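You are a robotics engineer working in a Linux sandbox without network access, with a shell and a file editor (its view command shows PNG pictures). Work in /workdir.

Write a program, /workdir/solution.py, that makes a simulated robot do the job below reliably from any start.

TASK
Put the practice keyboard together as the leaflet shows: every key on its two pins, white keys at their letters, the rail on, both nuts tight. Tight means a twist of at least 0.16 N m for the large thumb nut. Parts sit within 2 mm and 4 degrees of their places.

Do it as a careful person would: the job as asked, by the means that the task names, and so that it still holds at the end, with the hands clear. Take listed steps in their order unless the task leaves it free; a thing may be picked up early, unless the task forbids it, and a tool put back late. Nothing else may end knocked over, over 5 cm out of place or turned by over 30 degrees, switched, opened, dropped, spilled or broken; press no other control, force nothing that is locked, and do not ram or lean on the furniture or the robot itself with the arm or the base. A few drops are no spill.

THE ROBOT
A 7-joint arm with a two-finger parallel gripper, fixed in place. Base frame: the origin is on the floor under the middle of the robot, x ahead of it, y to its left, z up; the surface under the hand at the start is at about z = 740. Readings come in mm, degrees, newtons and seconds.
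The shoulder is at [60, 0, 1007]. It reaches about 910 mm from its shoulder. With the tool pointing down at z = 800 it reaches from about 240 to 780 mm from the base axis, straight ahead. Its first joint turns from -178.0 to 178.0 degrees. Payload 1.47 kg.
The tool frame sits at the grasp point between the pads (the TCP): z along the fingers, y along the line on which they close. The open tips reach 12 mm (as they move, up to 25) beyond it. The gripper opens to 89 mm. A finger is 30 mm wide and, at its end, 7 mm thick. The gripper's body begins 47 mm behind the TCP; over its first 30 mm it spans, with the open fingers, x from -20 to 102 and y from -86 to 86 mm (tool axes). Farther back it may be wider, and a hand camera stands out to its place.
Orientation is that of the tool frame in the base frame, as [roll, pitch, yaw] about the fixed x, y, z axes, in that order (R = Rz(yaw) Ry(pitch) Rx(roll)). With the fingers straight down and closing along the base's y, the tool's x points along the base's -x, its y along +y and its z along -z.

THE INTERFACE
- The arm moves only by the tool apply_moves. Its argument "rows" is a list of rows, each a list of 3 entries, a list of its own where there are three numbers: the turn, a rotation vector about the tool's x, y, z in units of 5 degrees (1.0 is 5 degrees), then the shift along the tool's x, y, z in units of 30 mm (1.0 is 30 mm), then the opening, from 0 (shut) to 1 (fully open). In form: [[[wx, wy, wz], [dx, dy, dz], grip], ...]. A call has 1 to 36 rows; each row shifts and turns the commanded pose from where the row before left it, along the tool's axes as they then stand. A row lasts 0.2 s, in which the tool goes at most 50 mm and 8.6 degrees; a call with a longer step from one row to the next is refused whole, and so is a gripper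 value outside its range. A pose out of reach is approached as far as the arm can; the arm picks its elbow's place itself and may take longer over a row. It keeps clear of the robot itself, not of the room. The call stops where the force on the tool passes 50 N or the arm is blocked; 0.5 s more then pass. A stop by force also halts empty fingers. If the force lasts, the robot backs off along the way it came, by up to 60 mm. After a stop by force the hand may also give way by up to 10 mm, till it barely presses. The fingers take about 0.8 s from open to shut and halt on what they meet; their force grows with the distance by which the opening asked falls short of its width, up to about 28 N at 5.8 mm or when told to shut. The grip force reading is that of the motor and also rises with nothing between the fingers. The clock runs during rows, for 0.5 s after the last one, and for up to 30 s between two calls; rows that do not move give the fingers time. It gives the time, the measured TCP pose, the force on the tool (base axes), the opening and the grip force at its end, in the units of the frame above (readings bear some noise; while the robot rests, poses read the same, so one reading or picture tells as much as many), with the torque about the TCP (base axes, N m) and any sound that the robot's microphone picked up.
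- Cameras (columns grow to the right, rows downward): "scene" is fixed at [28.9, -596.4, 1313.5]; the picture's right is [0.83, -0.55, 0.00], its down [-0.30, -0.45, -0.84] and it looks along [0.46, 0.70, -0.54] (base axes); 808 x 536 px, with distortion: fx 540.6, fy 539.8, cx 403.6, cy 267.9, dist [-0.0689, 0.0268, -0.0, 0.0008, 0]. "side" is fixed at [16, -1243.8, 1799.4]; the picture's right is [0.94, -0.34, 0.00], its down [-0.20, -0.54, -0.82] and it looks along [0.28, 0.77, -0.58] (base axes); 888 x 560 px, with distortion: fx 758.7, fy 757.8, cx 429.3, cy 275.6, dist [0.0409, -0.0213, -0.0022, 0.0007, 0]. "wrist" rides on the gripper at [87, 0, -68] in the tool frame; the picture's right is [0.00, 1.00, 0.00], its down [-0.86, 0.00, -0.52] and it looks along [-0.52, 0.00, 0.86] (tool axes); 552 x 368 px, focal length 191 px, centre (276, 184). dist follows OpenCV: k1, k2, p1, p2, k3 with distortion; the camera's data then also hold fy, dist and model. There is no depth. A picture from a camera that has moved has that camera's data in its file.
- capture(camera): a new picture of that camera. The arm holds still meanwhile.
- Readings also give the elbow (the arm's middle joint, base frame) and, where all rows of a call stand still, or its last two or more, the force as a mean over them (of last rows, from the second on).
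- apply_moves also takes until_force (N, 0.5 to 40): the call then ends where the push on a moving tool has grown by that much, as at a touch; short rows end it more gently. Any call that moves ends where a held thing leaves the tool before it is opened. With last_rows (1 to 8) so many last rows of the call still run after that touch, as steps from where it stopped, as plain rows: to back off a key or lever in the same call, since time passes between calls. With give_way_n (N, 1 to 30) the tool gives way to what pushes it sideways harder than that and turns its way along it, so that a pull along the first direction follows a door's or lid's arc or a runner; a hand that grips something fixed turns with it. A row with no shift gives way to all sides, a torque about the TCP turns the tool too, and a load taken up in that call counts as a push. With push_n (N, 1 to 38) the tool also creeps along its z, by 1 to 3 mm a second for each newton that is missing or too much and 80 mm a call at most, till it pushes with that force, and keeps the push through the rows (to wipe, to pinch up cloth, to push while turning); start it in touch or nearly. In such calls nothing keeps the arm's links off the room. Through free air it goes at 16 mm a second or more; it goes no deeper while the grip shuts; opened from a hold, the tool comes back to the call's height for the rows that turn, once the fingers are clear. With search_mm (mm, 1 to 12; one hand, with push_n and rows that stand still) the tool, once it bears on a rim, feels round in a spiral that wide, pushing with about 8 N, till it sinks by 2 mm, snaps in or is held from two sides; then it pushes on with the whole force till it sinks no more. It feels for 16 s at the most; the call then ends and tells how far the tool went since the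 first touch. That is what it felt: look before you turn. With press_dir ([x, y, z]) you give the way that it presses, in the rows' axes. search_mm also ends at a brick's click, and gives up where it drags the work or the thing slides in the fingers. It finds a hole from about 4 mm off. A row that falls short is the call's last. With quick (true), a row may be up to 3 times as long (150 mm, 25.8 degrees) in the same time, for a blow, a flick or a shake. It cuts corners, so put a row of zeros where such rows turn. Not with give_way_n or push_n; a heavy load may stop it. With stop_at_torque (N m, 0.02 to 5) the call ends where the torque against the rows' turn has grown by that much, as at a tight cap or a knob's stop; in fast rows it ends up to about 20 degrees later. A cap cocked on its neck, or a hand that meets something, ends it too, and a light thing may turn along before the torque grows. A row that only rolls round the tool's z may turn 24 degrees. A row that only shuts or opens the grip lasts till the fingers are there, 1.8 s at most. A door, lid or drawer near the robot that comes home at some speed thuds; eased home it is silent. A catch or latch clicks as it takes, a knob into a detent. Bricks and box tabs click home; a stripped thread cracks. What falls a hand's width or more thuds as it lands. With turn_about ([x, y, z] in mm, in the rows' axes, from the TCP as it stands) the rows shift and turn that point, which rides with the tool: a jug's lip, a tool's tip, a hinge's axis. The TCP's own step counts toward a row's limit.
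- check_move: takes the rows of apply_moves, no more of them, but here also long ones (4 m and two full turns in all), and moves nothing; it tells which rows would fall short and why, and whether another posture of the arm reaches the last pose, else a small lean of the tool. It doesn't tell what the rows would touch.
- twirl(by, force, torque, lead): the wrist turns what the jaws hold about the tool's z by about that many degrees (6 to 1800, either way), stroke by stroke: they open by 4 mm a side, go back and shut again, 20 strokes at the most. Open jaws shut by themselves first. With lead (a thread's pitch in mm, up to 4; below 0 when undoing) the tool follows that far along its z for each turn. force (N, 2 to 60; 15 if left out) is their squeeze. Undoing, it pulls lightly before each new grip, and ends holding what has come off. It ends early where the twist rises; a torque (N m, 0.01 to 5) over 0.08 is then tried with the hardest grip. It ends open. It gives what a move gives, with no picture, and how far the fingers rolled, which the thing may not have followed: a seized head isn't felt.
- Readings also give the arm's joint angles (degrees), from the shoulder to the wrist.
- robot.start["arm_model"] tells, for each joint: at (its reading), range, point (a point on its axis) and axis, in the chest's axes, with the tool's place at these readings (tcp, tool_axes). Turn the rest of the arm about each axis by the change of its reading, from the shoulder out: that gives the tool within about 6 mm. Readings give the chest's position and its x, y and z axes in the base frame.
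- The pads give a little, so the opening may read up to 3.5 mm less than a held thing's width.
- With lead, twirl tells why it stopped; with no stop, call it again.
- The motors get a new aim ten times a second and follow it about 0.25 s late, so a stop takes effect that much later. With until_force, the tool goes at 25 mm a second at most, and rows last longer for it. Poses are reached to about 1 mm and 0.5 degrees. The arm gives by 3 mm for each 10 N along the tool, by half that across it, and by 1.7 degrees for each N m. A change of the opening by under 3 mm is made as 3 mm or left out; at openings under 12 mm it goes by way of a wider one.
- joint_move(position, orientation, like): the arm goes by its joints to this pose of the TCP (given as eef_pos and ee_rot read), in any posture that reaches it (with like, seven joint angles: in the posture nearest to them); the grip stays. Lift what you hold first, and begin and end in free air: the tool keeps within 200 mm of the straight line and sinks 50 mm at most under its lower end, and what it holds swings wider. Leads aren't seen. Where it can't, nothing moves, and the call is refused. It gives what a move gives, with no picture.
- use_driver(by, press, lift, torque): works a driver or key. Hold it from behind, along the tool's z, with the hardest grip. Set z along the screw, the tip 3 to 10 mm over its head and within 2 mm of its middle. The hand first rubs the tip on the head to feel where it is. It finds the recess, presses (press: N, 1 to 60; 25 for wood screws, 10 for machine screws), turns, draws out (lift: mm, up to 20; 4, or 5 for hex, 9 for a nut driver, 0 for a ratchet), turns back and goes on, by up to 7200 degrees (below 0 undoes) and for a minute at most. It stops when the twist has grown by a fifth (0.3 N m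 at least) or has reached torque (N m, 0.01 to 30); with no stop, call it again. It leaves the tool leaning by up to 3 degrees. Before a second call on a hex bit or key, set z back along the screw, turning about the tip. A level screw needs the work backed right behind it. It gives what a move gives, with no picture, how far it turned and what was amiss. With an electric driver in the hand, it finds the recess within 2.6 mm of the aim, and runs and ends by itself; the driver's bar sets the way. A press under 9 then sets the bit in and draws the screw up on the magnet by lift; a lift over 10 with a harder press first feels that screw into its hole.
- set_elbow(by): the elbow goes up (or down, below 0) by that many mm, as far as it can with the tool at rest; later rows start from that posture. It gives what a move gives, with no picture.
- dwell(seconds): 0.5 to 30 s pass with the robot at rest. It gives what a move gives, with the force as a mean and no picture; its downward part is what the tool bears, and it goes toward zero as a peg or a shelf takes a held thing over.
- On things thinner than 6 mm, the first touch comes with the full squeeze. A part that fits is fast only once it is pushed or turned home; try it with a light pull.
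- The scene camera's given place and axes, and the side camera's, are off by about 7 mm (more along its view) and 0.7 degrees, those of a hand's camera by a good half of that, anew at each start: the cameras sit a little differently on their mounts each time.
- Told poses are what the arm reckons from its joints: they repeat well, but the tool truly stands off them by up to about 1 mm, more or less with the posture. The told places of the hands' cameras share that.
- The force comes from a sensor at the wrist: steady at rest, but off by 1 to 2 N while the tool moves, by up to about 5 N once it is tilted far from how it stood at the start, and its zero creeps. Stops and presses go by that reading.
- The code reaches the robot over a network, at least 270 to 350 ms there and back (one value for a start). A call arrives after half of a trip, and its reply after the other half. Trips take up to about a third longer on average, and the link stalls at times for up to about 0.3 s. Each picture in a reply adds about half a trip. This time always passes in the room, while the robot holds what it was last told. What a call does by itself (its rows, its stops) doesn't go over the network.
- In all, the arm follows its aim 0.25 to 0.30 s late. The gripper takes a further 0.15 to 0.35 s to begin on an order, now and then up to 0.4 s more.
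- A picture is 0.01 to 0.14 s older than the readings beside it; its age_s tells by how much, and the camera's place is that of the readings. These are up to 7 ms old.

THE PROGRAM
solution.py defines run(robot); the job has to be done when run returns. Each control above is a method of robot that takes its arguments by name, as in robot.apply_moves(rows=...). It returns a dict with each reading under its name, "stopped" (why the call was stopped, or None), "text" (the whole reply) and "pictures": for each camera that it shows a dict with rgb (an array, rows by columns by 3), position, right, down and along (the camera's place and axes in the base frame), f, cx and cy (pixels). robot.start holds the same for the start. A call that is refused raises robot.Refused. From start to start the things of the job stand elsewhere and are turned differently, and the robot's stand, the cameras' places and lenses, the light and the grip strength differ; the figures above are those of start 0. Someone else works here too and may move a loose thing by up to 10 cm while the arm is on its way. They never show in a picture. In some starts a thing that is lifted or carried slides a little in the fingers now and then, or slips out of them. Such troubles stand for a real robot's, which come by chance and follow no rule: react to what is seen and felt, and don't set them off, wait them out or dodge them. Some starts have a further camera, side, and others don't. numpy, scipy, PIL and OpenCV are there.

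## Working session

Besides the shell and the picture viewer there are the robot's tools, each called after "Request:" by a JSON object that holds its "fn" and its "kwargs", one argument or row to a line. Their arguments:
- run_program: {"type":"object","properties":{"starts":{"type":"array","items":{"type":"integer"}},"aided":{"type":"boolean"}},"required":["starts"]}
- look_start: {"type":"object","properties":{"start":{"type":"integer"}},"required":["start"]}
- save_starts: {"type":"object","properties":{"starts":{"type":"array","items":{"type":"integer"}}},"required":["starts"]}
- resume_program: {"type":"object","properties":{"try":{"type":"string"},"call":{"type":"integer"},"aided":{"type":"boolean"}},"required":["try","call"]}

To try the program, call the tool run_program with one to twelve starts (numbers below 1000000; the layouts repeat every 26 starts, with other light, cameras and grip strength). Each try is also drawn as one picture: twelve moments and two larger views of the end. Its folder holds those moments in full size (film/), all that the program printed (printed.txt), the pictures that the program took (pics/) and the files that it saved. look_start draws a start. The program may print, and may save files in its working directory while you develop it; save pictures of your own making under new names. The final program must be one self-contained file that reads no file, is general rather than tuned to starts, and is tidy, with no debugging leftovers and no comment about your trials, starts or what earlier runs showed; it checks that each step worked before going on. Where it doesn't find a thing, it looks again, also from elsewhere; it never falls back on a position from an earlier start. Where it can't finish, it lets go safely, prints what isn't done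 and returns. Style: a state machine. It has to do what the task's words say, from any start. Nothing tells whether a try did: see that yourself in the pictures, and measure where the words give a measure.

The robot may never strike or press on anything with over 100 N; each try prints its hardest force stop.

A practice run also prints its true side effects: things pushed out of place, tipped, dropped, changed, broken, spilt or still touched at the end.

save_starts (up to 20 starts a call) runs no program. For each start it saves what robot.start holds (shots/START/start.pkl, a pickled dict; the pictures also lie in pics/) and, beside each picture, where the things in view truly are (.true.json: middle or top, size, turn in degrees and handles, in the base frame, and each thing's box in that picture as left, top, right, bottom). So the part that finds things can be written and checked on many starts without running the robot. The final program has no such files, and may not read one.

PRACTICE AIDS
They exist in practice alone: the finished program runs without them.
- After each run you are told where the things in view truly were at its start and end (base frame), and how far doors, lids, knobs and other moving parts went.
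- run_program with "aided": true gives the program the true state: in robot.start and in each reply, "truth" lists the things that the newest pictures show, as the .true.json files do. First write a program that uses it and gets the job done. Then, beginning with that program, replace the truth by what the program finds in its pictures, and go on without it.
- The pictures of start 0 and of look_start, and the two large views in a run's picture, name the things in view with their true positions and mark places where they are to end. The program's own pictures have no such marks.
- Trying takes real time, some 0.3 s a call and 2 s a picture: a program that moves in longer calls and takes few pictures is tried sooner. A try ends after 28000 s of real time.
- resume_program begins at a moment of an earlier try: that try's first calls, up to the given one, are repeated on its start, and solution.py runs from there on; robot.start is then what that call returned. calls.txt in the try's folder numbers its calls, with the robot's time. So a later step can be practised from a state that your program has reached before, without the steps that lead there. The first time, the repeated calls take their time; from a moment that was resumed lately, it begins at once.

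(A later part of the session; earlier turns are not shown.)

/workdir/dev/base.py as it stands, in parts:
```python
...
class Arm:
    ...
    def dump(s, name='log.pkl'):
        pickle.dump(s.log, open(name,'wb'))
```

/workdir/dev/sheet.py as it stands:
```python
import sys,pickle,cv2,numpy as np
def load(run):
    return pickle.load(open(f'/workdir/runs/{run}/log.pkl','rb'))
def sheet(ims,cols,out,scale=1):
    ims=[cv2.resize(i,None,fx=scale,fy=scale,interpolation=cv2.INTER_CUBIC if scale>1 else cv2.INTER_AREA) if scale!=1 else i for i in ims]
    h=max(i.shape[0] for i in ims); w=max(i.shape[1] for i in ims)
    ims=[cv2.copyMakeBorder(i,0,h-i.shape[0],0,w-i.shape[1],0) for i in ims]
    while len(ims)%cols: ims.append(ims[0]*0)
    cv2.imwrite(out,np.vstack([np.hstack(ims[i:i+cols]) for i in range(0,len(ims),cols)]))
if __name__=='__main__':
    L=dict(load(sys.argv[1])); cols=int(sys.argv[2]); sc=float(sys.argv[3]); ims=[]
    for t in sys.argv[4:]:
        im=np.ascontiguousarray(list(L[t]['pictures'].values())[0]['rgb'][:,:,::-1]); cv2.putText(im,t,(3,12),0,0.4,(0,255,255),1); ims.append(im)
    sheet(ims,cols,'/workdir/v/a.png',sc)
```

View /workdir/v/a.png

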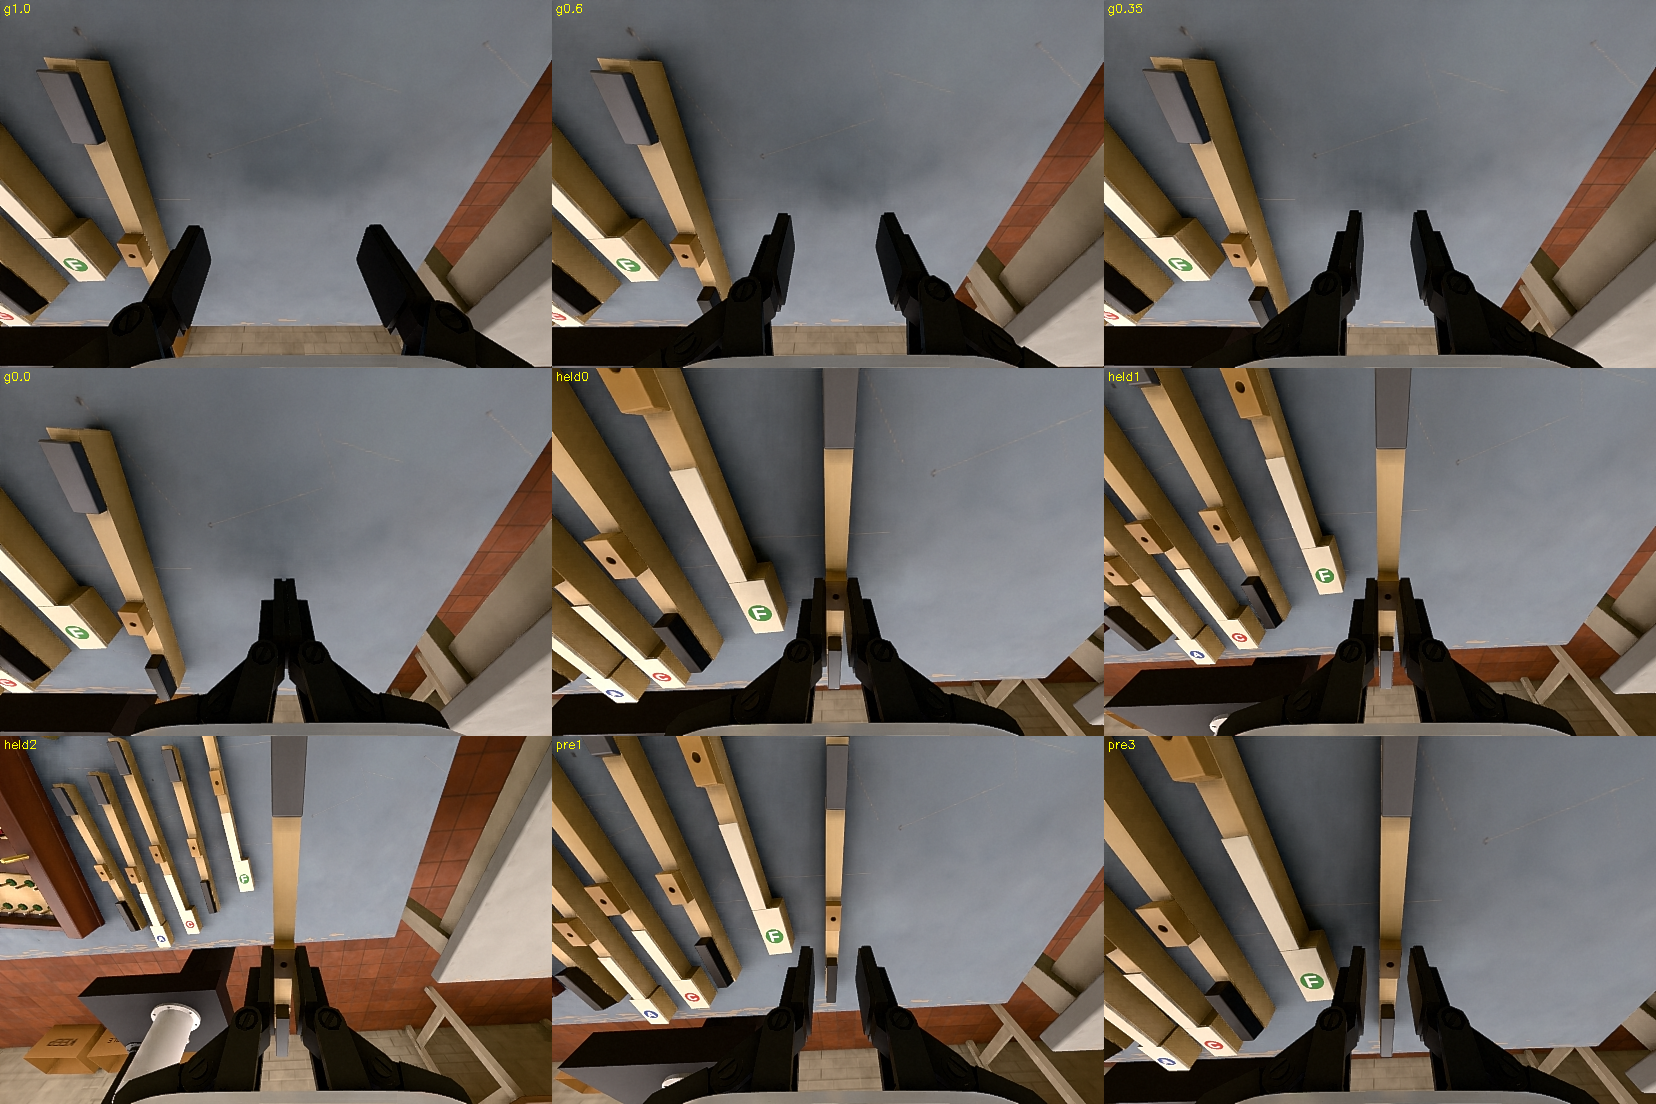

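```bash
mkdir -p /workdir/dev/src; cd /workdir/dev; cat > src/a_geometry.py <<'E'
"""Puts the practice keyboard together: black keys, white keys, the stop rail and the two thumb nuts.

Everything is found with the wrist camera. Parts are spotted by their colours and then measured by fitting
the edges of a model to the picture. Lengths are in mm and angles in degrees; poses are 4 x 4 matrices.
"""
import math
from dataclasses import dataclass

import cv2
import numpy as np
from scipy.optimize import linear_sum_assignment
from scipy.spatial.transform import Rotation

# ---------------------------------------------------------------------------------------------- geometry

X, Y, Z = np.eye(3)
TABLE_Z = 740.0


def pose(position=(0, 0, 0), axes=np.eye(3)):
    result = np.eye(4)
    result[:3, :3], result[:3, 3] = axes, position
    return result


def shift(x=0.0, y=0.0, z=0.0):
    return pose((x, y, z))


def turn(axis, degrees):
    return pose(axes=Rotation.from_rotvec(np.multiply(axis, degrees), degrees=True).as_matrix())


def twist(step):
    """The pose for a shift and a rotation vector, given as six numbers."""
    return pose(step[:3], Rotation.from_rotvec(step[3:], degrees=True).as_matrix())


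def between(a, b):
    """The shift and the rotation vector that lead from pose a to pose b, in a's axes."""
    step = inverse(a) @ b
    return np.r_[step[:3, 3], Rotation.from_matrix(step[:3, :3]).as_rotvec(degrees=True)]


def inverse(p):
    return pose(-p[:3, :3].T @ p[:3, 3], p[:3, :3].T)


def place(p, points):
    return np.asarray(points, float) @ p[:3, :3].T + p[:3, 3]


def heading(p):
    return math.degrees(math.atan2(p[1, 0], p[0, 0]))


def lean(p):
    return math.degrees(math.acos(min(1.0, abs(p[2, 2]))))


def wrap(degrees):
    return (degrees + 180) % 360 - 180


def on_table(x, y, degrees=0.0):
    return shift(x, y, TABLE_Z) @ turn(Z, degrees)


def raised(p, height):
    return shift(z=height) @ p


def grid(xs, ys, zs):
    return np.array([(x, y, z) for x in np.atleast_1d(xs) for y in np.atleast_1d(ys) for z in np.atleast_1d(zs)], float)


def corners(box):
    return grid(*zip(*box))


DOWN = turn(X, 180)
E
cat > src/b_models.py <<'E'


# ------------------------------------------------------------------------------------------------ models
# In the frame and in a key, x runs from the front to the back, y to the left and z up from the underside.
# A key's origin lies under its balance hole. The rail lies along its own x.

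RED, GREEN, BLUE = np.eye(3)
GREY = np.ones(3) / 3
ALWAYS, FACING, OUTLINE = 0, 1, -1
TABLE, WOOD, SHADE, IVORY, BLACK, LEAD, MAHOGANY, FELT, BRASS = (1 << bit for bit in range(9))


@dataclass(eq=False)
class Model:
    """edges: rows of point, tangent, outward normal, the colour in which the inside is brighter, and when it shows.
    patches: groups of points, each with the colours expected there. boxes: the solid, as lowest and highest corners."""
    edges: np.ndarray
    patches: list
    boxes: list


def line(a, b, outward, colour, count, shows=ALWAYS):
    a, b = np.array(a, float), np.array(b, float)
    points = a + np.outer((np.arange(count) + 0.5) / count, b - a)
    return np.c_[points, np.tile(np.r_[(b - a) / np.linalg.norm(b - a), outward, colour, shows], (count, 1))]


def ring(centre, radius, colour, count=12, shows=ALWAYS):
    angles = (np.arange(count) + 0.5) * 2 * np.pi / count
    outward = np.c_[np.cos(angles), np.sin(angles), np.zeros(count)]
    return np.c_[centre + radius * outward, np.cross(Z, outward), outward, np.tile(np.r_[colour, shows], (count, 1))]


def sides(front, back, half, z, colour, count, middle=0.0, shows=ALWAYS):
    return np.vstack([line((front, middle + s * half, z), (back, middle + s * half, z), s * Y, colour, count, shows)
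                      for s in (1, -1)])


def across(x, half, z, outward, colour, count, middle=0.0, shows=ALWAYS):
    return line((x, middle - half, z), (x, middle + half, z), outward * X, colour, count, shows)


@dataclass(frozen=True)
class Seat:
    """Where a key belongs: its balance pin, and its front pin."""
    letter: str
    x: float
    y: float
    front_x: float
    front_y: float


SHARP = "black"
BLACK_SEATS = [Seat(SHARP, 27.5, y, -66.5, y) for y in (61.1, 32.9, -8.39, -35.25, -62.11)]
WHITE_SEATS = [Seat(letter, 11.5, y, -110.5, 70.5 - 23.5 * i)
               for i, (letter, y) in enumerate(zip("CDEFGAB", (75.2, 47.0, 18.8, 5.04, -21.82, -48.68, -75.54)))]
HEAD_OFFSET = {seat.letter: seat.front_y - seat.y for seat in WHITE_SEATS}
LETTER_HUE = dict(C=0, D=25, E=52, F=125, G=185, A=225, B=280)
DISC_X = -123.6
KEY_WIDTH = 12.2
KEY_REST = 29.5
PIN_TOP, FRONT_PIN_TOP = 60.0, 40.0
CHEEK_TOP = 51.8
STUD_X, STUD_Y, STUD_TOP = -15.0, 95.0, 78.0
RAIL_LENGTH, RAIL_WIDTH, RAIL_HEIGHT = 216.0, 15.0, 14.0
NUT_RADIUS, NUT_HEIGHT = 12.5, 12.0


def frame_model():
    seats = BLACK_SEATS + WHITE_SEATS
    edges = [ring((s.front_x, s.front_y, 19.86), 6.07, -RED) for s in seats]
    edges += [ring((s.x, s.y, 28.03), 5.05, -GREEN) for s in seats]
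    for front, back, z in ((-124.2, -53.1, 17.8), (1.5, 37.1, 26.3)):
        edges += [across(front, 75, z, -1, GREEN, 24), across(back, 75, z, 1, GREEN, 24)]
    edges += [across(135.7, 75, 26.4, 1, GREEN - RED, 24), across(-146.5, 75, 34, -1, RED - BLUE, 24, shows=OUTLINE)]
    edges.append(sides(-138, 138, 107.6, CHEEK_TOP, RED - BLUE, 40, shows=OUTLINE))
    for s in (1, -1):
        edges += [across(end * 146.6, 8, CHEEK_TOP, end, RED - BLUE, 6, s * 96, OUTLINE) for end in (1, -1)]
    row = np.linspace(-60, 60, 7)
    patches = [(grid(122, row, 27), FELT), (grid(-89, row, 18), WOOD | IVORY | SHADE),
               (grid((-20, 70), row, 10), MAHOGANY | BLACK),
               (grid(np.linspace(-130, 130, 6), 96, CHEEK_TOP), MAHOGANY),
               (grid(np.linspace(-130, 130, 6), -96, CHEEK_TOP), MAHOGANY)]
    boxes = [((-146, 85, 0), (146, 107, 51)), ((-146, -107, 0), (146, -85, 51)),
             ((-146, -85, 0), (-140, 85, 33)), ((138, -85, 0), (146, 85, 33))]
    return Model(np.vstack(edges), patches, boxes)


def key_model(letter):
    half = KEY_WIDTH / 2
    lead, tail = (76.4, 110) if letter == SHARP else (92.5, 126)
    edges = [sides(17, lead - 4, half, 18, RED, 20), sides(-11, 11, half, 26.8, RED, 6),
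             ring((0, 0, 26.8), 2.0, -RED, 8), across(lead, 4, 18, -1, BLUE - RED, 4, shows=FACING),
             across(lead, 4, 23, -1, BLUE - RED, 4, shows=OUTLINE)]
    boxes = [((-12, -5.5, 0), (12, 5.5, 26)), ((lead + 1, -5, 0), (tail - 4, 5, 22))]
    patches = [(grid(np.linspace(20, lead - 10, 6), (-2.5, 2.5), 18), WOOD),
               (grid(lead + np.array([7, 15, 23]), (-2, 2), 23), LEAD | TABLE)]
    if letter == SHARP:
        edges += [sides(-46, -17, half, 18, RED, 8), across(-50, 3.5, 18, 1, -RED, 4, shows=FACING),
                  across(-50, 3.5, 31, 1, -RED, 4, shows=OUTLINE)]
        boxes += [((-110, -5.5, 0), (tail, 5.5, 17)), ((-108, -4.5, 0), (-51, 4.5, 30))]
        patches += [(grid((-40, -30, -20), (-2, 2), 18), WOOD | SHADE),
                    (grid(np.linspace(-102, -57, 5), (-1.5, 1.5), 31), BLACK | LEAD)]
    else:
        head = HEAD_OFFSET[letter]
        edges += [sides(-92, -34, half, 19.5, GREEN, 16), across(-32, 4, 19.5, 1, BLUE, 4),
                  sides(-143, -97, 11.2, 19.5, GREEN, 12, head), across(-144.5, 9, 19.5, -1, GREEN, 6, head),
                  ring((DISC_X, head, 19.5), 7.8, -1.5 * GREY)]
        boxes += [((-96, -5.5, 0), (tail, 5.5, 17)), ((-144, head - 10.5, 0), (-96, head + 10.5, 18.5))]
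        patches += [(grid(np.linspace(-90, -40, 5), (-2.5, 2.5), 19.5), IVORY),
                    (grid((-139, -108, -101), (head - 5, head + 5), 19.5), IVORY)]
    return Model(np.vstack(edges), patches, boxes)


FRAME = frame_model()
KEYS = {letter: key_model(letter) for letter in [SHARP, *HEAD_OFFSET]}
E
cat > src/c_view.py <<'E'


# ------------------------------------------------------------------------------------------------ vision

NOMINAL_MOUNT = shift(86.54, 0, -67.8) @ turn(Y, -31.136) @ turn(Z, 90)


def hand_boxes(opening):
    """The fingers, their links and the gripper's body, in the tool's axes."""
    inner, tip = opening / 2, 25.5 - 13 * max(0.0, (opening - 30) / 59) ** 2
    right = [((-16, inner, tip - 50), (16, inner + 8, tip + 0.5)), ((-17, inner, tip - 50), (17, inner + 15, tip - 13)),
             ((-20, inner + 1, tip - 62), (20, inner + 26, tip - 38)), ((-20, inner + 1, -60), (20, inner + 50, tip - 52)),
             ((-20, inner + 1, -70), (20, 90, tip - 66))]
    left = [((x0, -y1, z0), (x1, -y0, z1)) for (x0, y0, z0), (x1, y1, z1) in right]
    return right + left + [((-40, -55, -70), (40, 55, -50))]


class View:
    """A picture of the wrist camera, with the pose of the tool and the camera's place on it."""

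    def __init__(self, picture, tool, opening, mount):
        self.rgb = picture["rgb"].astype(np.float32)
        self.focal, self.centre = picture["f"], np.array([picture["cx"], picture["cy"]]) - 0.5
        self.tool, self.opening = tool, opening
        self.remount(mount)

    def remount(self, mount):
        self.camera = self.tool @ mount
        self.eye = self.camera[:3, 3]
        self.clear = np.zeros(self.rgb.shape[:2], bool)
        self.clear[3:-3, 3:-3] = True
        self.clear &= ~self.silhouette(self.tool, hand_boxes(self.opening))

    def project(self, points):
        local = (points - self.eye) @ self.camera[:3, :3]
        return self.focal * local[..., :2] / np.maximum(local[..., 2:], 1.0) + self.centre

    def on_level(self, pixels, z):
        """The points at height z that show at these pixels."""
        rays = np.c_[(pixels - self.centre) / self.focal, np.ones(len(pixels))] @ self.camera[:3, :3].T
        return self.eye + rays * ((z - self.eye[2]) / np.minimum(rays[:, 2], -1e-3))[:, None]

    def silhouette(self, at, boxes):
        mask = np.zeros(self.rgb.shape[:2], np.uint8)
        for box in boxes:
            cv2.fillConvexPoly(mask, cv2.convexHull(self.project(place(at, corners(box))).round().astype(np.int32)), 1)
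        return mask > 0

    def lookup(self, image, points):
        """The values of an image that has the picture's size, where these points show."""
        pixels = self.project(points).round().astype(int)
        return image[np.clip(pixels[..., 1], 0, image.shape[0] - 1), np.clip(pixels[..., 0], 0, image.shape[1] - 1)]

    def sees(self, points, solids=()):
        """Which points are in the picture, and hidden neither by the hand nor by the (pose, model) pairs given."""
        seen = self.lookup(self.clear, points)
        for at, model in solids:
            local = place(inverse(at), points)
            rays = place(inverse(at), self.eye) - local
            rays[np.abs(rays) < 1e-9] = 1e-9
            for low, high in model.boxes:
                a, b = (low - local) / rays, (high - local) / rays
                enter, leave = np.minimum(a, b).max(1), np.maximum(a, b).min(1)
                seen &= (leave <= np.maximum(enter, 0)) | (enter >= 1)
        return seen

    def find_edges(self, at, edges, reach, solids):
        """Looks for the edges across their expected places. Gives which are in view, which were found, where, and
        their normals in the picture."""
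        points = place(at, edges[:, :3])
        tangent, outward = edges[:, 3:6] @ at[:3, :3].T, edges[:, 6:9] @ at[:3, :3].T
        facing = np.sign(((self.eye - points) * outward).sum(1))
        seen = self.sees(points, solids) & (edges[:, 12] * facing >= 0)
        pixels = self.project(points)
        along = self.project(points + 0.1 * tangent) - pixels
        along /= np.linalg.norm(along, axis=1, keepdims=True) + 1e-12
        normal = np.c_[-along[:, 1], along[:, 0]]
        normal *= np.sign(((self.project(points + 0.1 * outward) - pixels) * normal).sum(1, keepdims=True))
        steps = np.arange(-reach - 1.5, reach + 1.51, 0.25)
        probes = (pixels[:, None, None] + steps[:, None, None] * normal[:, None, None]
                  + np.array([[-1.0], [0.0], [1.0]]) * along[:, None, None]).reshape(len(edges), -1, 2).astype(np.float32)
        colours = cv2.remap(self.rgb, probes, None, cv2.INTER_LINEAR).reshape(len(edges), len(steps), 3, 3).mean(2)
        profile = (colours * edges[:, None, 9:12]).sum(2)
        drop, steps = (profile[:, :-6] + profile[:, 1:-5] - profile[:, 5:-1] - profile[:, 6:]) / 2, steps[3:-3]
        best = np.argmax((drop * np.exp(-0.35 * (steps / reach) ** 2))[:, 1:-1], axis=1) + 1
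        before, peak, after = (drop[np.arange(len(edges)), best + i] for i in (-1, 0, 1))
        offset = steps[best] + np.clip((before - after) / np.minimum(before - 2 * peak + after, -1e-6), -2, 2) / 8
        found = seen & (peak > 7) & (np.abs(offset) < reach)
        return seen, found, pixels + offset[:, None] * normal, normal


@dataclass
class Fit:
    at: np.ndarray
    mount: np.ndarray
    match: float
    count: int


def fit(views, model, at, spread, reaches=(4, 2.5, 1.5), solids=(), mount=None, mount_spread=(0,) * 6):
    """Moves a model from its expected pose till its edges lie on those in the views. spread tells how far it may
    be off along and about its own axes; the same goes for the camera's mount, if that is to be found as well."""
    spread = np.maximum(np.r_[spread, mount_spread], 1e-4)
    moved, errors, in_view = np.zeros(12), np.zeros(0), 0
    for reach in reaches:
        now = at @ twist(moved[:6])
        found = [view.find_edges(now, model.edges, reach, [(now, model), *solids]) for view in views]
        in_view = sum(seen.sum() for seen, *_ in found)
        for _ in range(4):
            slopes, errors = [], []
            for view, (_, ok, target, normal) in zip(views, found):
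                relative = inverse(view.camera) @ at @ twist(moved[:6])
                points, normal = model.edges[ok, :3], normal[ok]
                local = place(relative, points)
                ray = local[:, :2] / local[:, 2:]
                errors.append(((view.focal * ray + view.centre - target[ok]) * normal).sum(1))
                slope = np.c_[normal, -(normal * ray).sum(1)] * view.focal / local[:, 2:]
                own = slope @ relative[:3, :3]
                slopes.append(np.c_[own, np.radians(np.cross(points, own)), -slope, -np.radians(np.cross(local, slope))])
            slopes, errors = np.vstack(slopes), np.concatenate(errors)
            weights = 1 / (1 + (3 * errors / reach) ** 2) / 0.6 ** 2
            moved -= np.linalg.solve(slopes.T @ (slopes * weights[:, None]) + np.diag(spread ** -2),
                                     slopes.T @ (weights * errors) + moved / spread ** 2)
            if mount is not None:
                for view in views:
                    view.remount(mount @ twist(moved[6:]))
    good = int((np.abs(errors) < 0.8).sum())
    return Fit(at @ twist(moved[:6]), None if mount is None else mount @ twist(moved[6:]), good / max(in_view, 1), good)
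E
cat > lib.py <<'E'
import glob,pickle,sys
exec(''.join(open(f).read() for f in sorted(glob.glob('/workdir/dev/src/*.py'))))
np.set_printoptions(precision=2,suppress=True,linewidth=160)
from sheet import sheet
STARTS=[0,1,2,5,7,10,15,17,19,20,21,24]
def mkview(d,mount=NOMINAL_MOUNT):
    p=d['pictures']['wrist']; A=np.array([p['right'],p['down'],p['along']]).T
    R=Rotation.from_matrix(A@NOMINAL_MOUNT[:3,:3].T).as_matrix()
    return View(p,pose(d['eef_pos'],R),d['opening'],mount)
def logs(s): return dict(pickle.load(open(f'/workdir/runs/005_start{s}/log.pkl','rb'))), pickle.load(open(f'/workdir/runs/005_start{s}/truth.pkl','rb'))
def bgr(v,sc=1):
    im=np.ascontiguousarray(v.rgb[:,:,::-1]).astype(np.uint8)
    return cv2.resize(im,None,fx=sc,fy=sc,interpolation=cv2.INTER_CUBIC) if sc!=1 else im
def draw(im,v,model,at,sc,solids=(),reach=1.5):
    seen,ok,tg,n=v.find_edges(at,model.edges,reach,[(at,model),*solids]); uv=v.project(place(at,model.edges[:,:3]))
    for p,q,o,s in zip(uv,tg,ok,seen):
        if s:
            e=np.linalg.norm(p-q); p=((p+.5)*sc-.5).round().astype(int)
            cv2.circle(im,tuple(map(int,p)),1,(255,0,255) if not o else (0,255,0) if e<.6 else (0,0,255),-1)
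    return im
def outline(im,v,sc):
    c,_=cv2.findContours(cv2.resize((~v.clear).astype(np.uint8),None,fx=sc,fy=sc,interpolation=cv2.INTER_NEAREST),cv2.RETR_LIST,cv2.CHAIN_APPROX_NONE); cv2.drawContours(im,c,-1,(255,255,0),1); return im
E
cat > u1.py <<'E'
from lib import *
import time
cal={}; ims=[]
for s in STARTS:
    L,T=logs(s); fr=[t for t in T if t['name']=='key frame'][0]; at=on_table(*fr['centre'][:2],fr['yaw']+90)
    V=[mkview(L[t]) for t in ('c3','c0','c1','c2') if t in L]; t0=time.time()
    f=fit(V,FRAME,at,(5,5,1.5,.2,.2,2),(8,6,4,2.5,1.5,1.5),mount=NOMINAL_MOUNT,mount_spread=(5,5,5,.7,.7,.7))
    print(s,len(V),between(at,f.at),between(NOMINAL_MOUNT,f.mount),round(f.match,2),f.count,round(time.time()-t0,2))
    for v in V:
        g=fit([v],FRAME,f.at,(2,2,2,.5,.5,.5),(2,1.5)); print('     ',between(f.at,g.at),round(g.match,2))
    cal[s]=(f.at,f.mount)
    if s in(0,20): ims+=[outline(draw(bgr(v,2),v,FRAME,f.at,2),v,2)[:,150:950] for v in V[1:3]]
pickle.dump(cal,open('cal.pkl','wb')); sheet(ims,2,'/workdir/v/a.png')
E
python u1.py
```

```text
0 4 [ 1.61 -0.2  -2.53  0.25 -0.19 -0.21] [-5.73 -2.25  2.74 -0.08  0.43 -0.14] 0.92 1604 0.16
      [-0.07  0.   -0.1  -0.01  0.07  0.01] 0.88
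      [-0.12  0.    0.04  0.03 -0.06  0.01] 0.93
      [ 0.06  0.04 -0.06 -0.02  0.05 -0.02] 0.95
      [ 0.07 -0.04 -0.06  0.05  0.08  0.01] 0.93
1 4 [ 0.1   0.5  -2.67  0.07  0.06  0.31] [ 0.64 -1.55 -2.08  0.41  0.01 -0.34] 0.87 1488 0.16
      [-0.02 -0.    0.09  0.08 -0.03  0.03] 0.88
      [ 0.06  0.09  0.11  0.03 -0.06 -0.03] 0.88
      [ 0.05 -0.07 -0.02 -0.08  0.05 -0.02] 0.88
      [-0.02 -0.03 -0.09 -0.01  0.04  0.01] 0.86
2 4 [ 1.25 -1.13 -0.78 -0.02 -0.12 -0.06] [1.25 1.47 2.09 0.05 0.04 0.19] 0.88 1466 0.17
      [-0.03  0.09 -0.2   0.19  0.26  0.02] 0.88
      [-0.34 -0.08 -0.3   0.14 -0.07 -0.06] 0.86
      [ 0.13  0.16 -0.02  0.1   0.13 -0.03] 0.85
      [ 0.21 -0.08  0.16 -0.03  0.13  0.05] 0.91
5 4 [ 0.8  -0.48 -1.57 -0.04 -0.09 -0.15] [-1.36  1.21 -5.52  0.54 -0.23 -0.19] 0.93 1560 0.17
      [-0.05  0.02 -0.12  0.08  0.12  0.  ] 0.9
      [-0.03  0.01  0.09  0.   -0.08  0.01] 0.96
      [ 0.05 -0.    0.03 -0.06  0.05 -0.03] 0.94
      [ 0.02  0.01 -0.18  0.05  0.04  0.02] 0.91
7 4 [ 0.54 -0.56 -1.64 -0.05  0.04  0.15] [ 2.46  0.57  0.86 -0.09 -0.04  0.39] 0.91 1542 0.16
      [-0.02 -0.02 -0.01 -0.16 -0.02 -0.01] 0.91
      [ 0.01 -0.01 -0.09  0.   -0.06 -0.01] 0.94
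      [-0.   -0.    0.05 -0.01  0.03 -0.01] 0.89
      [-0.01  0.03  0.03  0.04  0.01  0.02] 0.9
10 4 [ 0.03  0.54 -1.05 -0.06 -0.04  0.01] [ 2.64 -6.32 -1.85 -0.03  0.02 -0.21] 0.92 1606 0.17
      [-0.06 -0.01 -0.1  -0.04  0.03  0.02] 0.91
      [-0.19  0.01  0.07  0.1  -0.03 -0.04] 0.9
      [ 0.09  0.07  0.07 -0.01  0.07 -0.01] 0.95
      [ 0.05 -0.05 -0.29  0.01  0.12  0.01] 0.92
15 4 [ 1.09 -0.37 -1.77 -0.11 -0.01  0.05] [ 1.05 -1.43  8.99  0.33  0.   -0.  ] 0.88 1501 0.17
      [ 0.02 -0.02  0.14 -0.12 -0.11  0.02] 0.87
      [-0.07 -0.03 -0.11  0.09 -0.05 -0.  ] 0.91
      [ 0.01 -0.02 -0.18 -0.09  0.06 -0.  ] 0.88
      [ 0.08 -0.02  0.18 -0.01  0.09 -0.  ] 0.87
17 4 [ 0.02  0.26 -1.15  0.06  0.04  0.17] [-2.95  3.32  0.03 -0.1  -0.3   0.18] 0.92 1536 0.16
      [-0.06  0.02 -0.1   0.16  0.01  0.02] 0.91
      [-0.1   0.    0.1   0.01 -0.05  0.03] 0.96
      [ 0.06 -0.01 -0.08 -0.11  0.08 -0.03] 0.91
      [ 0.06 -0.01 -0.18  0.07  0.12  0.01] 0.89
19 4 [ 1.1  -0.06 -0.73 -0.08 -0.11 -0.25] [-0.85 -2.97  3.92  0.17  0.27 -0.45] 0.87 1490 0.16
      [-0.08  0.08 -0.32  0.13  0.01 -0.04] 0.81
      [-0.25 -0.16  0.09 -0.01  0.02  0.02] 0.89
      [ 0.06  0.17 -0.02  0.09  0.09 -0.05] 0.9
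      [ 0.21 -0.02 -0.06  0.09  0.11  0.06] 0.86
20 4 [ 0.36 -0.64 -1.68  0.05 -0.04  0.17] [-0.24 -0.5  -2.24 -0.16  0.35  0.27] 0.9 1534 0.17
      [-0.03  0.   -0.    0.01  0.02 -0.01] 0.88
      [-0.26  0.1  -0.18  0.07 -0.04  0.05] 0.92
      [ 0.11 -0.01 -0.   -0.07  0.09 -0.04] 0.9
      [ 0.07 -0.08 -0.09 -0.02  0.09  0.02] 0.91
21 4 [ 0.08 -0.05 -1.93 -0.    0.04  0.35] [-5.18 -2.57 -3.27 -0.   -0.29  0.34] 0.87 1489 0.17
      [-0.13  0.01 -0.35  0.07  0.02 -0.03] 0.84
      [-0.36 -0.08 -0.09 -0.05 -0.02 -0.01] 0.87
      [ 0.17  0.17 -0.01  0.08  0.12 -0.02] 0.87
      [ 0.27 -0.1  -0.01 -0.05  0.16  0.03] 0.87
24 4 [ 0.85 -0.28 -1.83 -0.08 -0.04 -0.34] [-3.37 -0.38  2.17  0.09 -0.36  0.19] 0.89 1497 0.16
      [-0.21  0.02 -0.41  0.    0.13 -0.03] 0.89
      [-0.44 -0.09 -0.13 -0.   -0.09 -0.01] 0.89
      [ 0.1   0.16 -0.03  0.05  0.09 -0.03] 0.91
      [ 0.22 -0.06  0.   -0.01  0.13  0.03] 0.89
```

View /workdir/v/a.png

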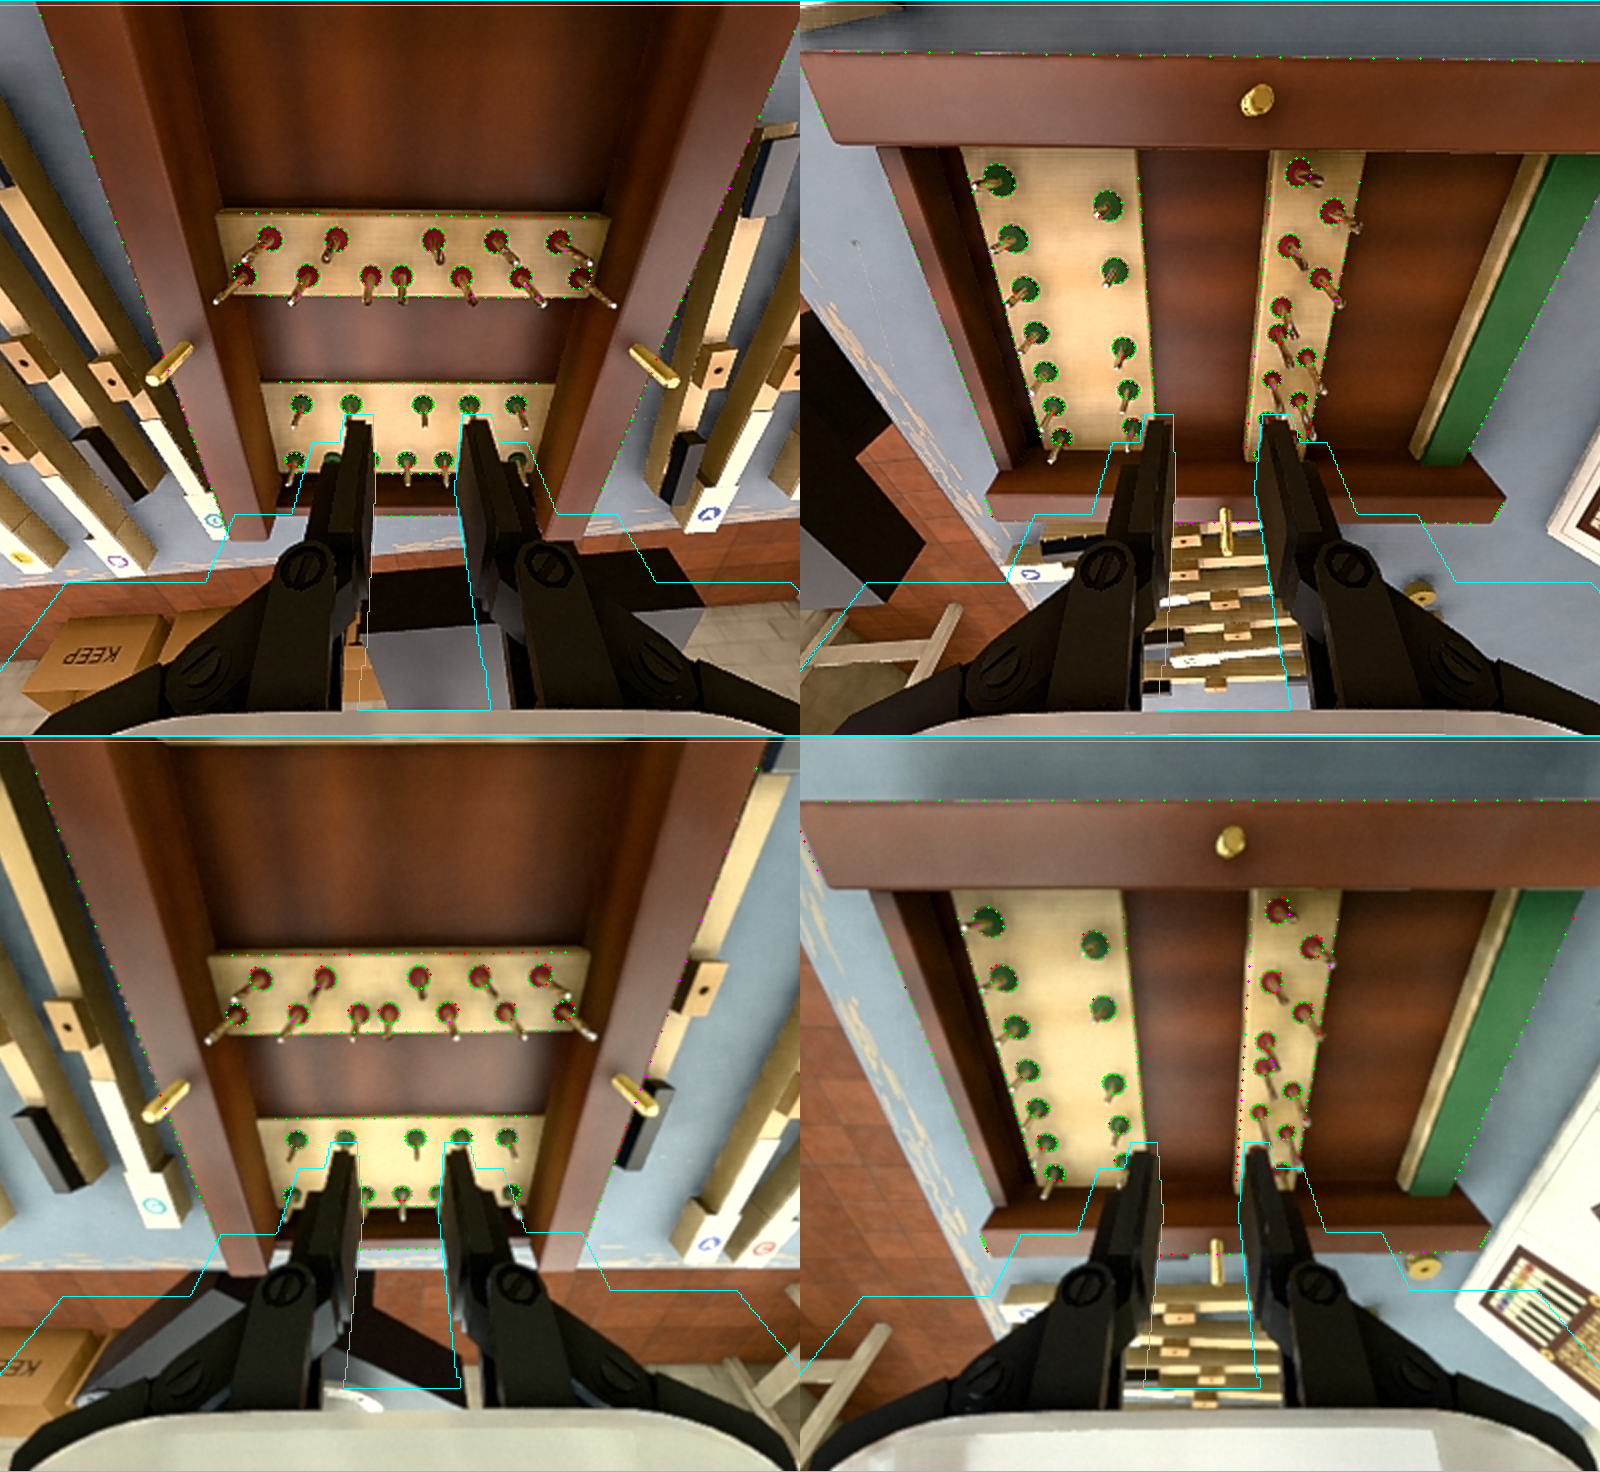

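```bash
cd /workdir/dev; cat > u2.py <<'E'
from lib import *
cal={}; ims=[]
def fingers(o):
    E=[]
    for s in (1,-1):
        E.append(line((15,s*(o/2+1.5),25.4),(15,s*(o/2+5.5),25.4),X,-GREY,4))
        E.append(line((13,s*o/2,25.4),(-13,s*o/2,25.4),-s*Y,-GREY,10))
        E.append(line((15,s*(o/2+7),24),(15,s*(o/2+7),14),s*Y,-GREY,5))
    return Model(np.vstack(E),[],[])
for s in STARTS:
    L,T=logs(s); fr=[t for t in T if t['name']=='key frame'][0]; at=on_table(*fr['centre'][:2],fr['yaw']+90)
    V=[mkview(L[t]) for t in ('c0','c1','c2') if t in L]
    f=fit(V,FRAME,at,(5,5,0,.1,.1,2),(8,6,4,2.5,1.5,1.5),mount=NOMINAL_MOUNT,mount_spread=(5,5,5,.7,.7,.7))
    print(s,len(V),between(at,f.at),between(NOMINAL_MOUNT,f.mount),round(f.match,2),f.count)
    cal[s]=(f.at,f.mount)
    W=[mkview(L[t],f.mount) for t in L if t[0] in 'sa']
    off=[]
    for v in W:
        v.clear[:]=True; m=fingers(v.opening); seen,ok,tg,n=v.find_edges(v.tool,m.edges,3,[]); e=((tg-v.project(place(v.tool,m.edges[:,:3])))*n).sum(1); e[~ok]=np.nan; off.append(e)
    off=np.array(off); g=[slice(0,4),slice(4,14),slice(14,19),slice(19,23),slice(23,33),slice(33,38)]
    print('       finger offsets px',np.array([np.nanmedian(off[:,k]) for k in g]),W[0].opening)
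    v=W[1]; im=bgr(v,6)
    for p in v.project(place(v.tool,m.edges[:,:3])): cv2.circle(im,tuple(map(int,(p+.5)*6)),1,(0,255,0),-1)
    if s in (0,15,20,5): ims.append(im[190*6:280*6,210*6:350*6])
pickle.dump(cal,open('cal.pkl','wb')); sheet(ims,2,'/workdir/v/a.png')
E
python u2.py
```

```text
0 3 [ 1.61 -0.4   0.    0.2  -0.18 -0.71] [-4.99 -1.06  0.54 -0.11  0.18  0.29] 0.94 1240
       finger offsets px [  nan -0.82  0.27 -0.98 -0.5   0.14] 27.2
1 3 [ 0.1   0.42 -0.    0.05  0.07  0.11] [ 0.96 -0.21 -4.38  0.4  -0.1  -0.17] 0.87 1138
       finger offsets px [-1.78 -1.05  0.42   nan -0.9   0.12] 27.7
2 3 [ 1.25 -1.04  0.   -0.03 -0.11  0.2 ] [ 0.87  1.74  1.44  0.02  0.17 -0.03] 0.89 1149
       finger offsets px [-2.75 -1.17  0.02 -2.75 -1.05 -0.16] 27.6
5 3 [ 0.8  -0.55 -0.   -0.03 -0.08 -0.34] [-1.07  1.94 -6.86  0.52 -0.33 -0.03] 0.94 1210
       finger offsets px [  nan -0.96  0.31   nan -0.9   0.05] 27.6
7 3 [ 0.55 -0.43 -0.   -0.04  0.04  0.48] [ 1.95  1.38 -0.56 -0.11  0.13  0.1 ] 0.91 1176
       finger offsets px [ 2.57 -0.78  0.14  0.6  -0.87  0.31] 28.0
10 3 [ 0.03  0.58  0.   -0.05 -0.03  0.09] [ 2.52 -5.81 -2.75 -0.04  0.06 -0.28] 0.92 1250
       finger offsets px [  nan -0.78  0.31  2.74 -0.86  0.33] 27.6
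15 3 [ 1.1  -0.36  0.   -0.08  0.    0.05] [ 1.06 -0.52  7.47  0.33  0.   -0.01] 0.88 1141
       finger offsets px [-1.49 -1.22  0.56 -0.32 -1.21  0.65] 27.5
17 3 [0.02 0.28 0.   0.04 0.04 0.26] [-3.07  3.91 -0.95 -0.1  -0.25  0.1 ] 0.93 1186
       finger offsets px [-2.88 -0.9   0.22  1.37 -0.6   0.14] 28.1
19 3 [ 1.1  -0.32  0.   -0.07 -0.09 -0.97] [ 0.23 -2.59  3.31  0.17 -0.1   0.17] 0.88 1167
       finger offsets px [-1.18 -1.16  0.27  1.02 -1.18 -0.05] 27.2
20 3 [ 0.37 -0.63 -0.    0.04 -0.03  0.2 ] [-0.28  0.32 -3.68 -0.17  0.37  0.24] 0.91 1188
       finger offsets px [-2.94 -1.06 -0.1    nan -0.95 -0.02] 27.2
21 3 [ 0.08 -0.03 -0.   -0.    0.04  0.42] [-5.29 -1.58 -4.89 -0.   -0.26  0.28] 0.88 1155
       finger offsets px [  nan -1.27 -0.1  -2.5  -0.95  0.05] 27.6
24 3 [ 0.85 -0.2   0.   -0.06 -0.04 -0.12] [-3.69  0.52  0.63  0.08 -0.25  0.  ] 0.89 1149
       finger offsets px [  nan -0.78 -0.3    nan -0.86  0.06] 27.3/workdir/dev/u2.py:21: RuntimeWarning: All-NaN slice encountered
  print('       finger offsets px',np.array([np.nanmedian(off[:,k]) for k in g]),W[0].opening)
```

View /workdir/v/a.png

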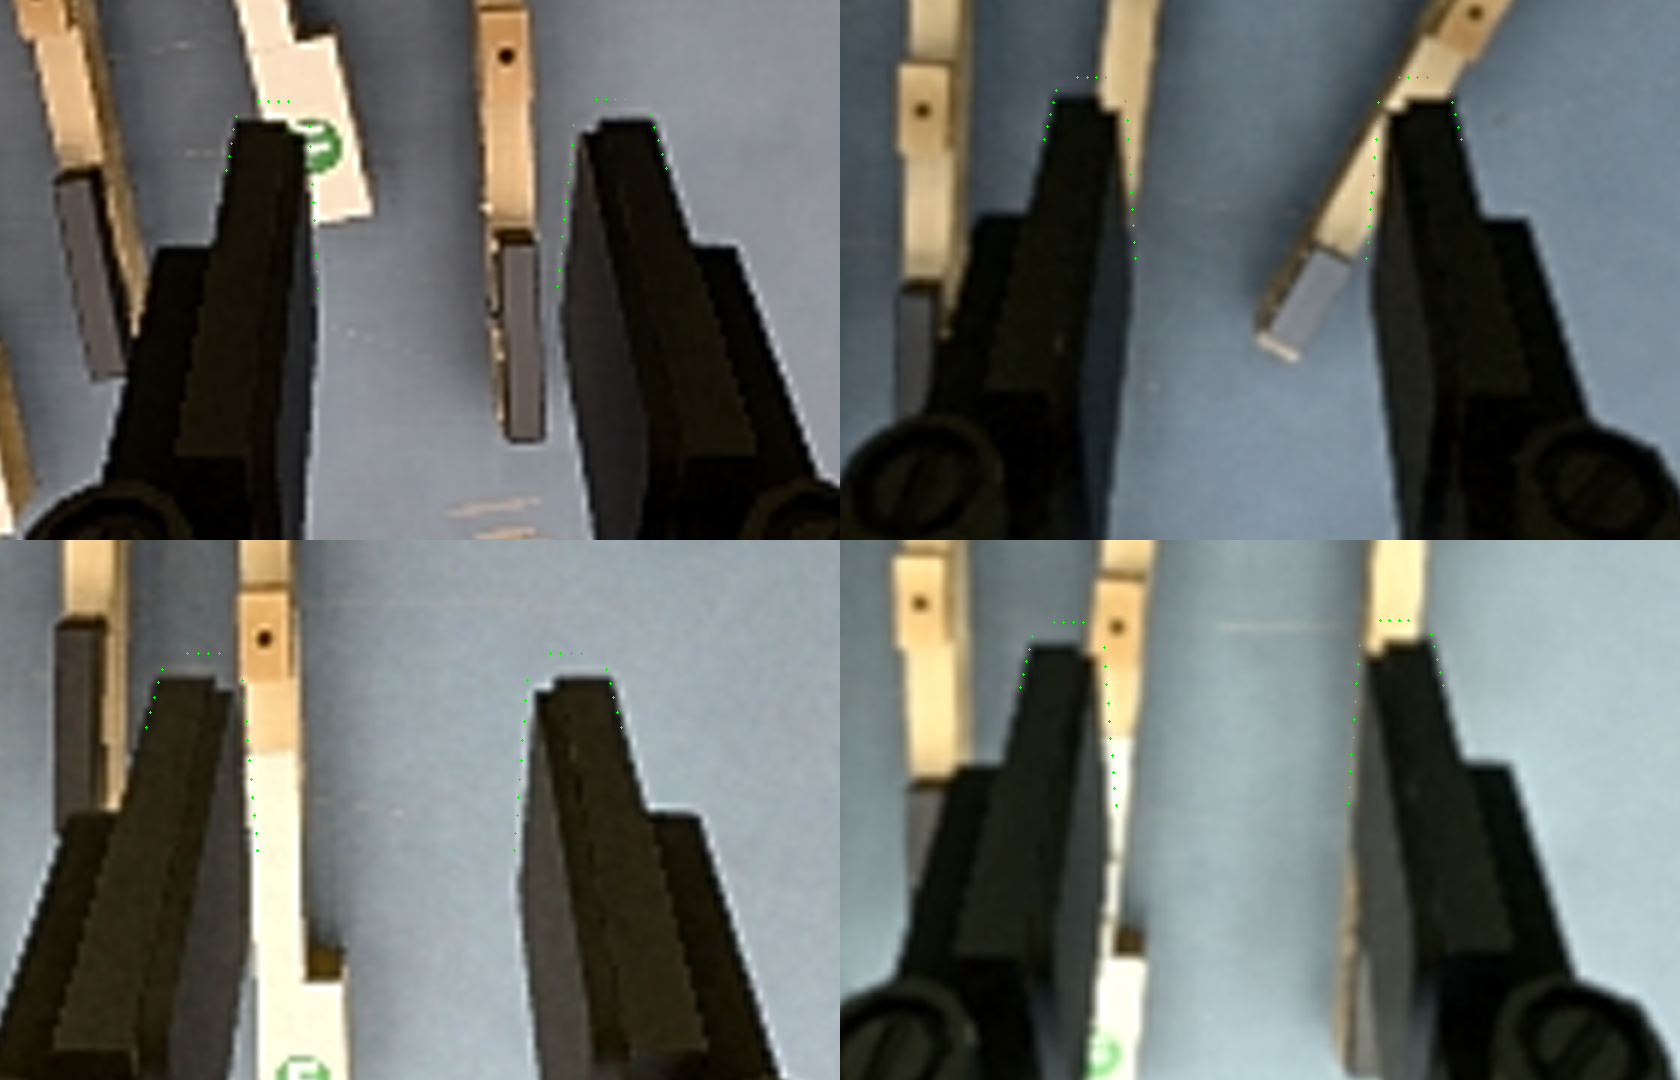

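```bash
cd /workdir/dev; sed -i 's/line((15,s\*(o\/2+1.5),25.4),(15,s\*(o\/2+5.5),25.4)/line((12.3,s*(o\/2+2.5),25.4),(12.3,s*(o\/2+6),25.4)/' u2.py; python u2.py 2>/dev/null| grep finger; cat > u3.py <<'E'
from lib import *
cal=pickle.load(open('cal.pkl','rb'))
def ortho(v,at,ex,ey,o,xr,yr,s):
    xs=np.arange(xr[0],xr[1],1/s)+.5/s; ys=np.arange(yr[0],yr[1],1/s)+.5/s
    P=np.asarray(o,float)+xs[None,:,None]*np.asarray(ex)+ys[:,None,None]*np.asarray(ey)
    uv=v.project(place(at,P)).astype(np.float32); im=cv2.remap(bgr(v),uv,None,cv2.INTER_CUBIC)
    for x in range(int(np.ceil(xr[0]/5))*5,int(xr[1]),5):
        for y in range(int(np.ceil(yr[0]/5))*5,int(yr[1]),5):
            c=int(round((x-xr[0])*s)); r=int(round((y-yr[0])*s)); im[max(r-1,0):r+1,max(c-1,0):c+1]=(255,255,0)
            if x%10==0: cv2.putText(im,str(x),(c-8,10),0,0.35,(255,255,0),1)
            if y%10==0: cv2.putText(im,str(y),(0,r+3),0,0.35,(255,255,0),1)
    return im
if __name__=='__main__':
  ims=[]
  for s in (0,10):
    L,T=logs(s); at,m=cal[s]
    v1,v2,v0=[mkview(L[t],m) for t in ('c1','c2','c0')]
    ims+=[ortho(v1,at,X,Y,(0,0,78),(-30,0),(80,110),9),ortho(v2,at,X,Y,(0,0,78),(-30,0),(-110,-80),9),ortho(v1,at,X,-Z,(0,-95,0),(-30,0),(-82,-48),9),ortho(v0,at,X,Y,(0,0,78),(-30,0),(80,110),9),ortho(v0,at,X,Y,(0,0,78),(-30,0),(-110,-80),9)]
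  sheet(ims,5,'/workdir/v/a.png')
E
python u3.py
```

```text
       finger offsets px [ 0.23 -0.82  0.27  0.42 -0.5   0.14] 27.2
       finger offsets px [-0.33 -1.05  0.42 -0.33 -0.9   0.12] 27.7
       finger offsets px [ 0.53 -1.17  0.02  0.49 -1.05 -0.16] 27.6
       finger offsets px [ 0.08 -0.96  0.31  0.15 -0.9   0.05] 27.6
       finger offsets px [ 0.05 -0.78  0.14 -0.31 -0.87  0.31] 28.0
       finger offsets px [-0.45 -0.78  0.31  0.08 -0.86  0.33] 27.6
       finger offsets px [-0.34 -1.22  0.56 -0.36 -1.21  0.65] 27.5
       finger offsets px [ 0.04 -0.9   0.22  0.07 -0.6   0.14] 28.1
       finger offsets px [-0.68 -1.16  0.27  0.02 -1.18 -0.05] 27.2
       finger offsets px [ 0.17 -1.06 -0.1  -0.14 -0.95 -0.02] 27.2
       finger offsets px [-0.4  -1.27 -0.1  -0.27 -0.95  0.05] 27.6
       finger offsets px [ 0.03 -0.78 -0.3   0.04 -0.86  0.06] 27.3
```

View /workdir/v/a.png

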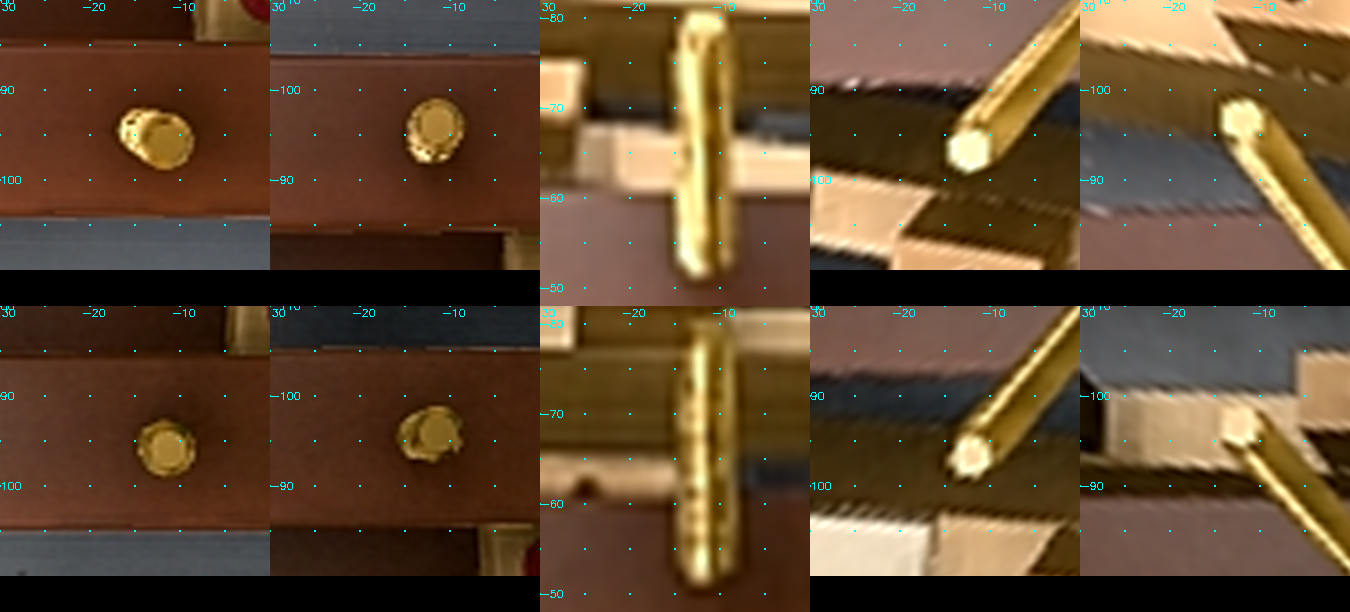

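```bash
cd /workdir/dev; python sheet.py 003_start0 4 0.75 k13 k14 k15 k16 k17 k18 k19 k20 k21 k22 k23 f27; cp ../v/a.png ../v/b.png; cat > u4.py <<'E'
from u3 import *
ims=[]
for s in (0,10,20,17):
    L,T=logs(s); at,m=cal[s]; r=[t for t in T if 'rail' in t['name']][0]; p=on_table(*r['centre'][:2],r['yaw'])
    ims.append(ortho(mkview(L['a0'],m),p,X,Y,(0,0,14),(-120,120),(-20,20),6))
sheet(ims,1,'/workdir/v/a.png')
E
python u4.py
```

```text
(no output)
```

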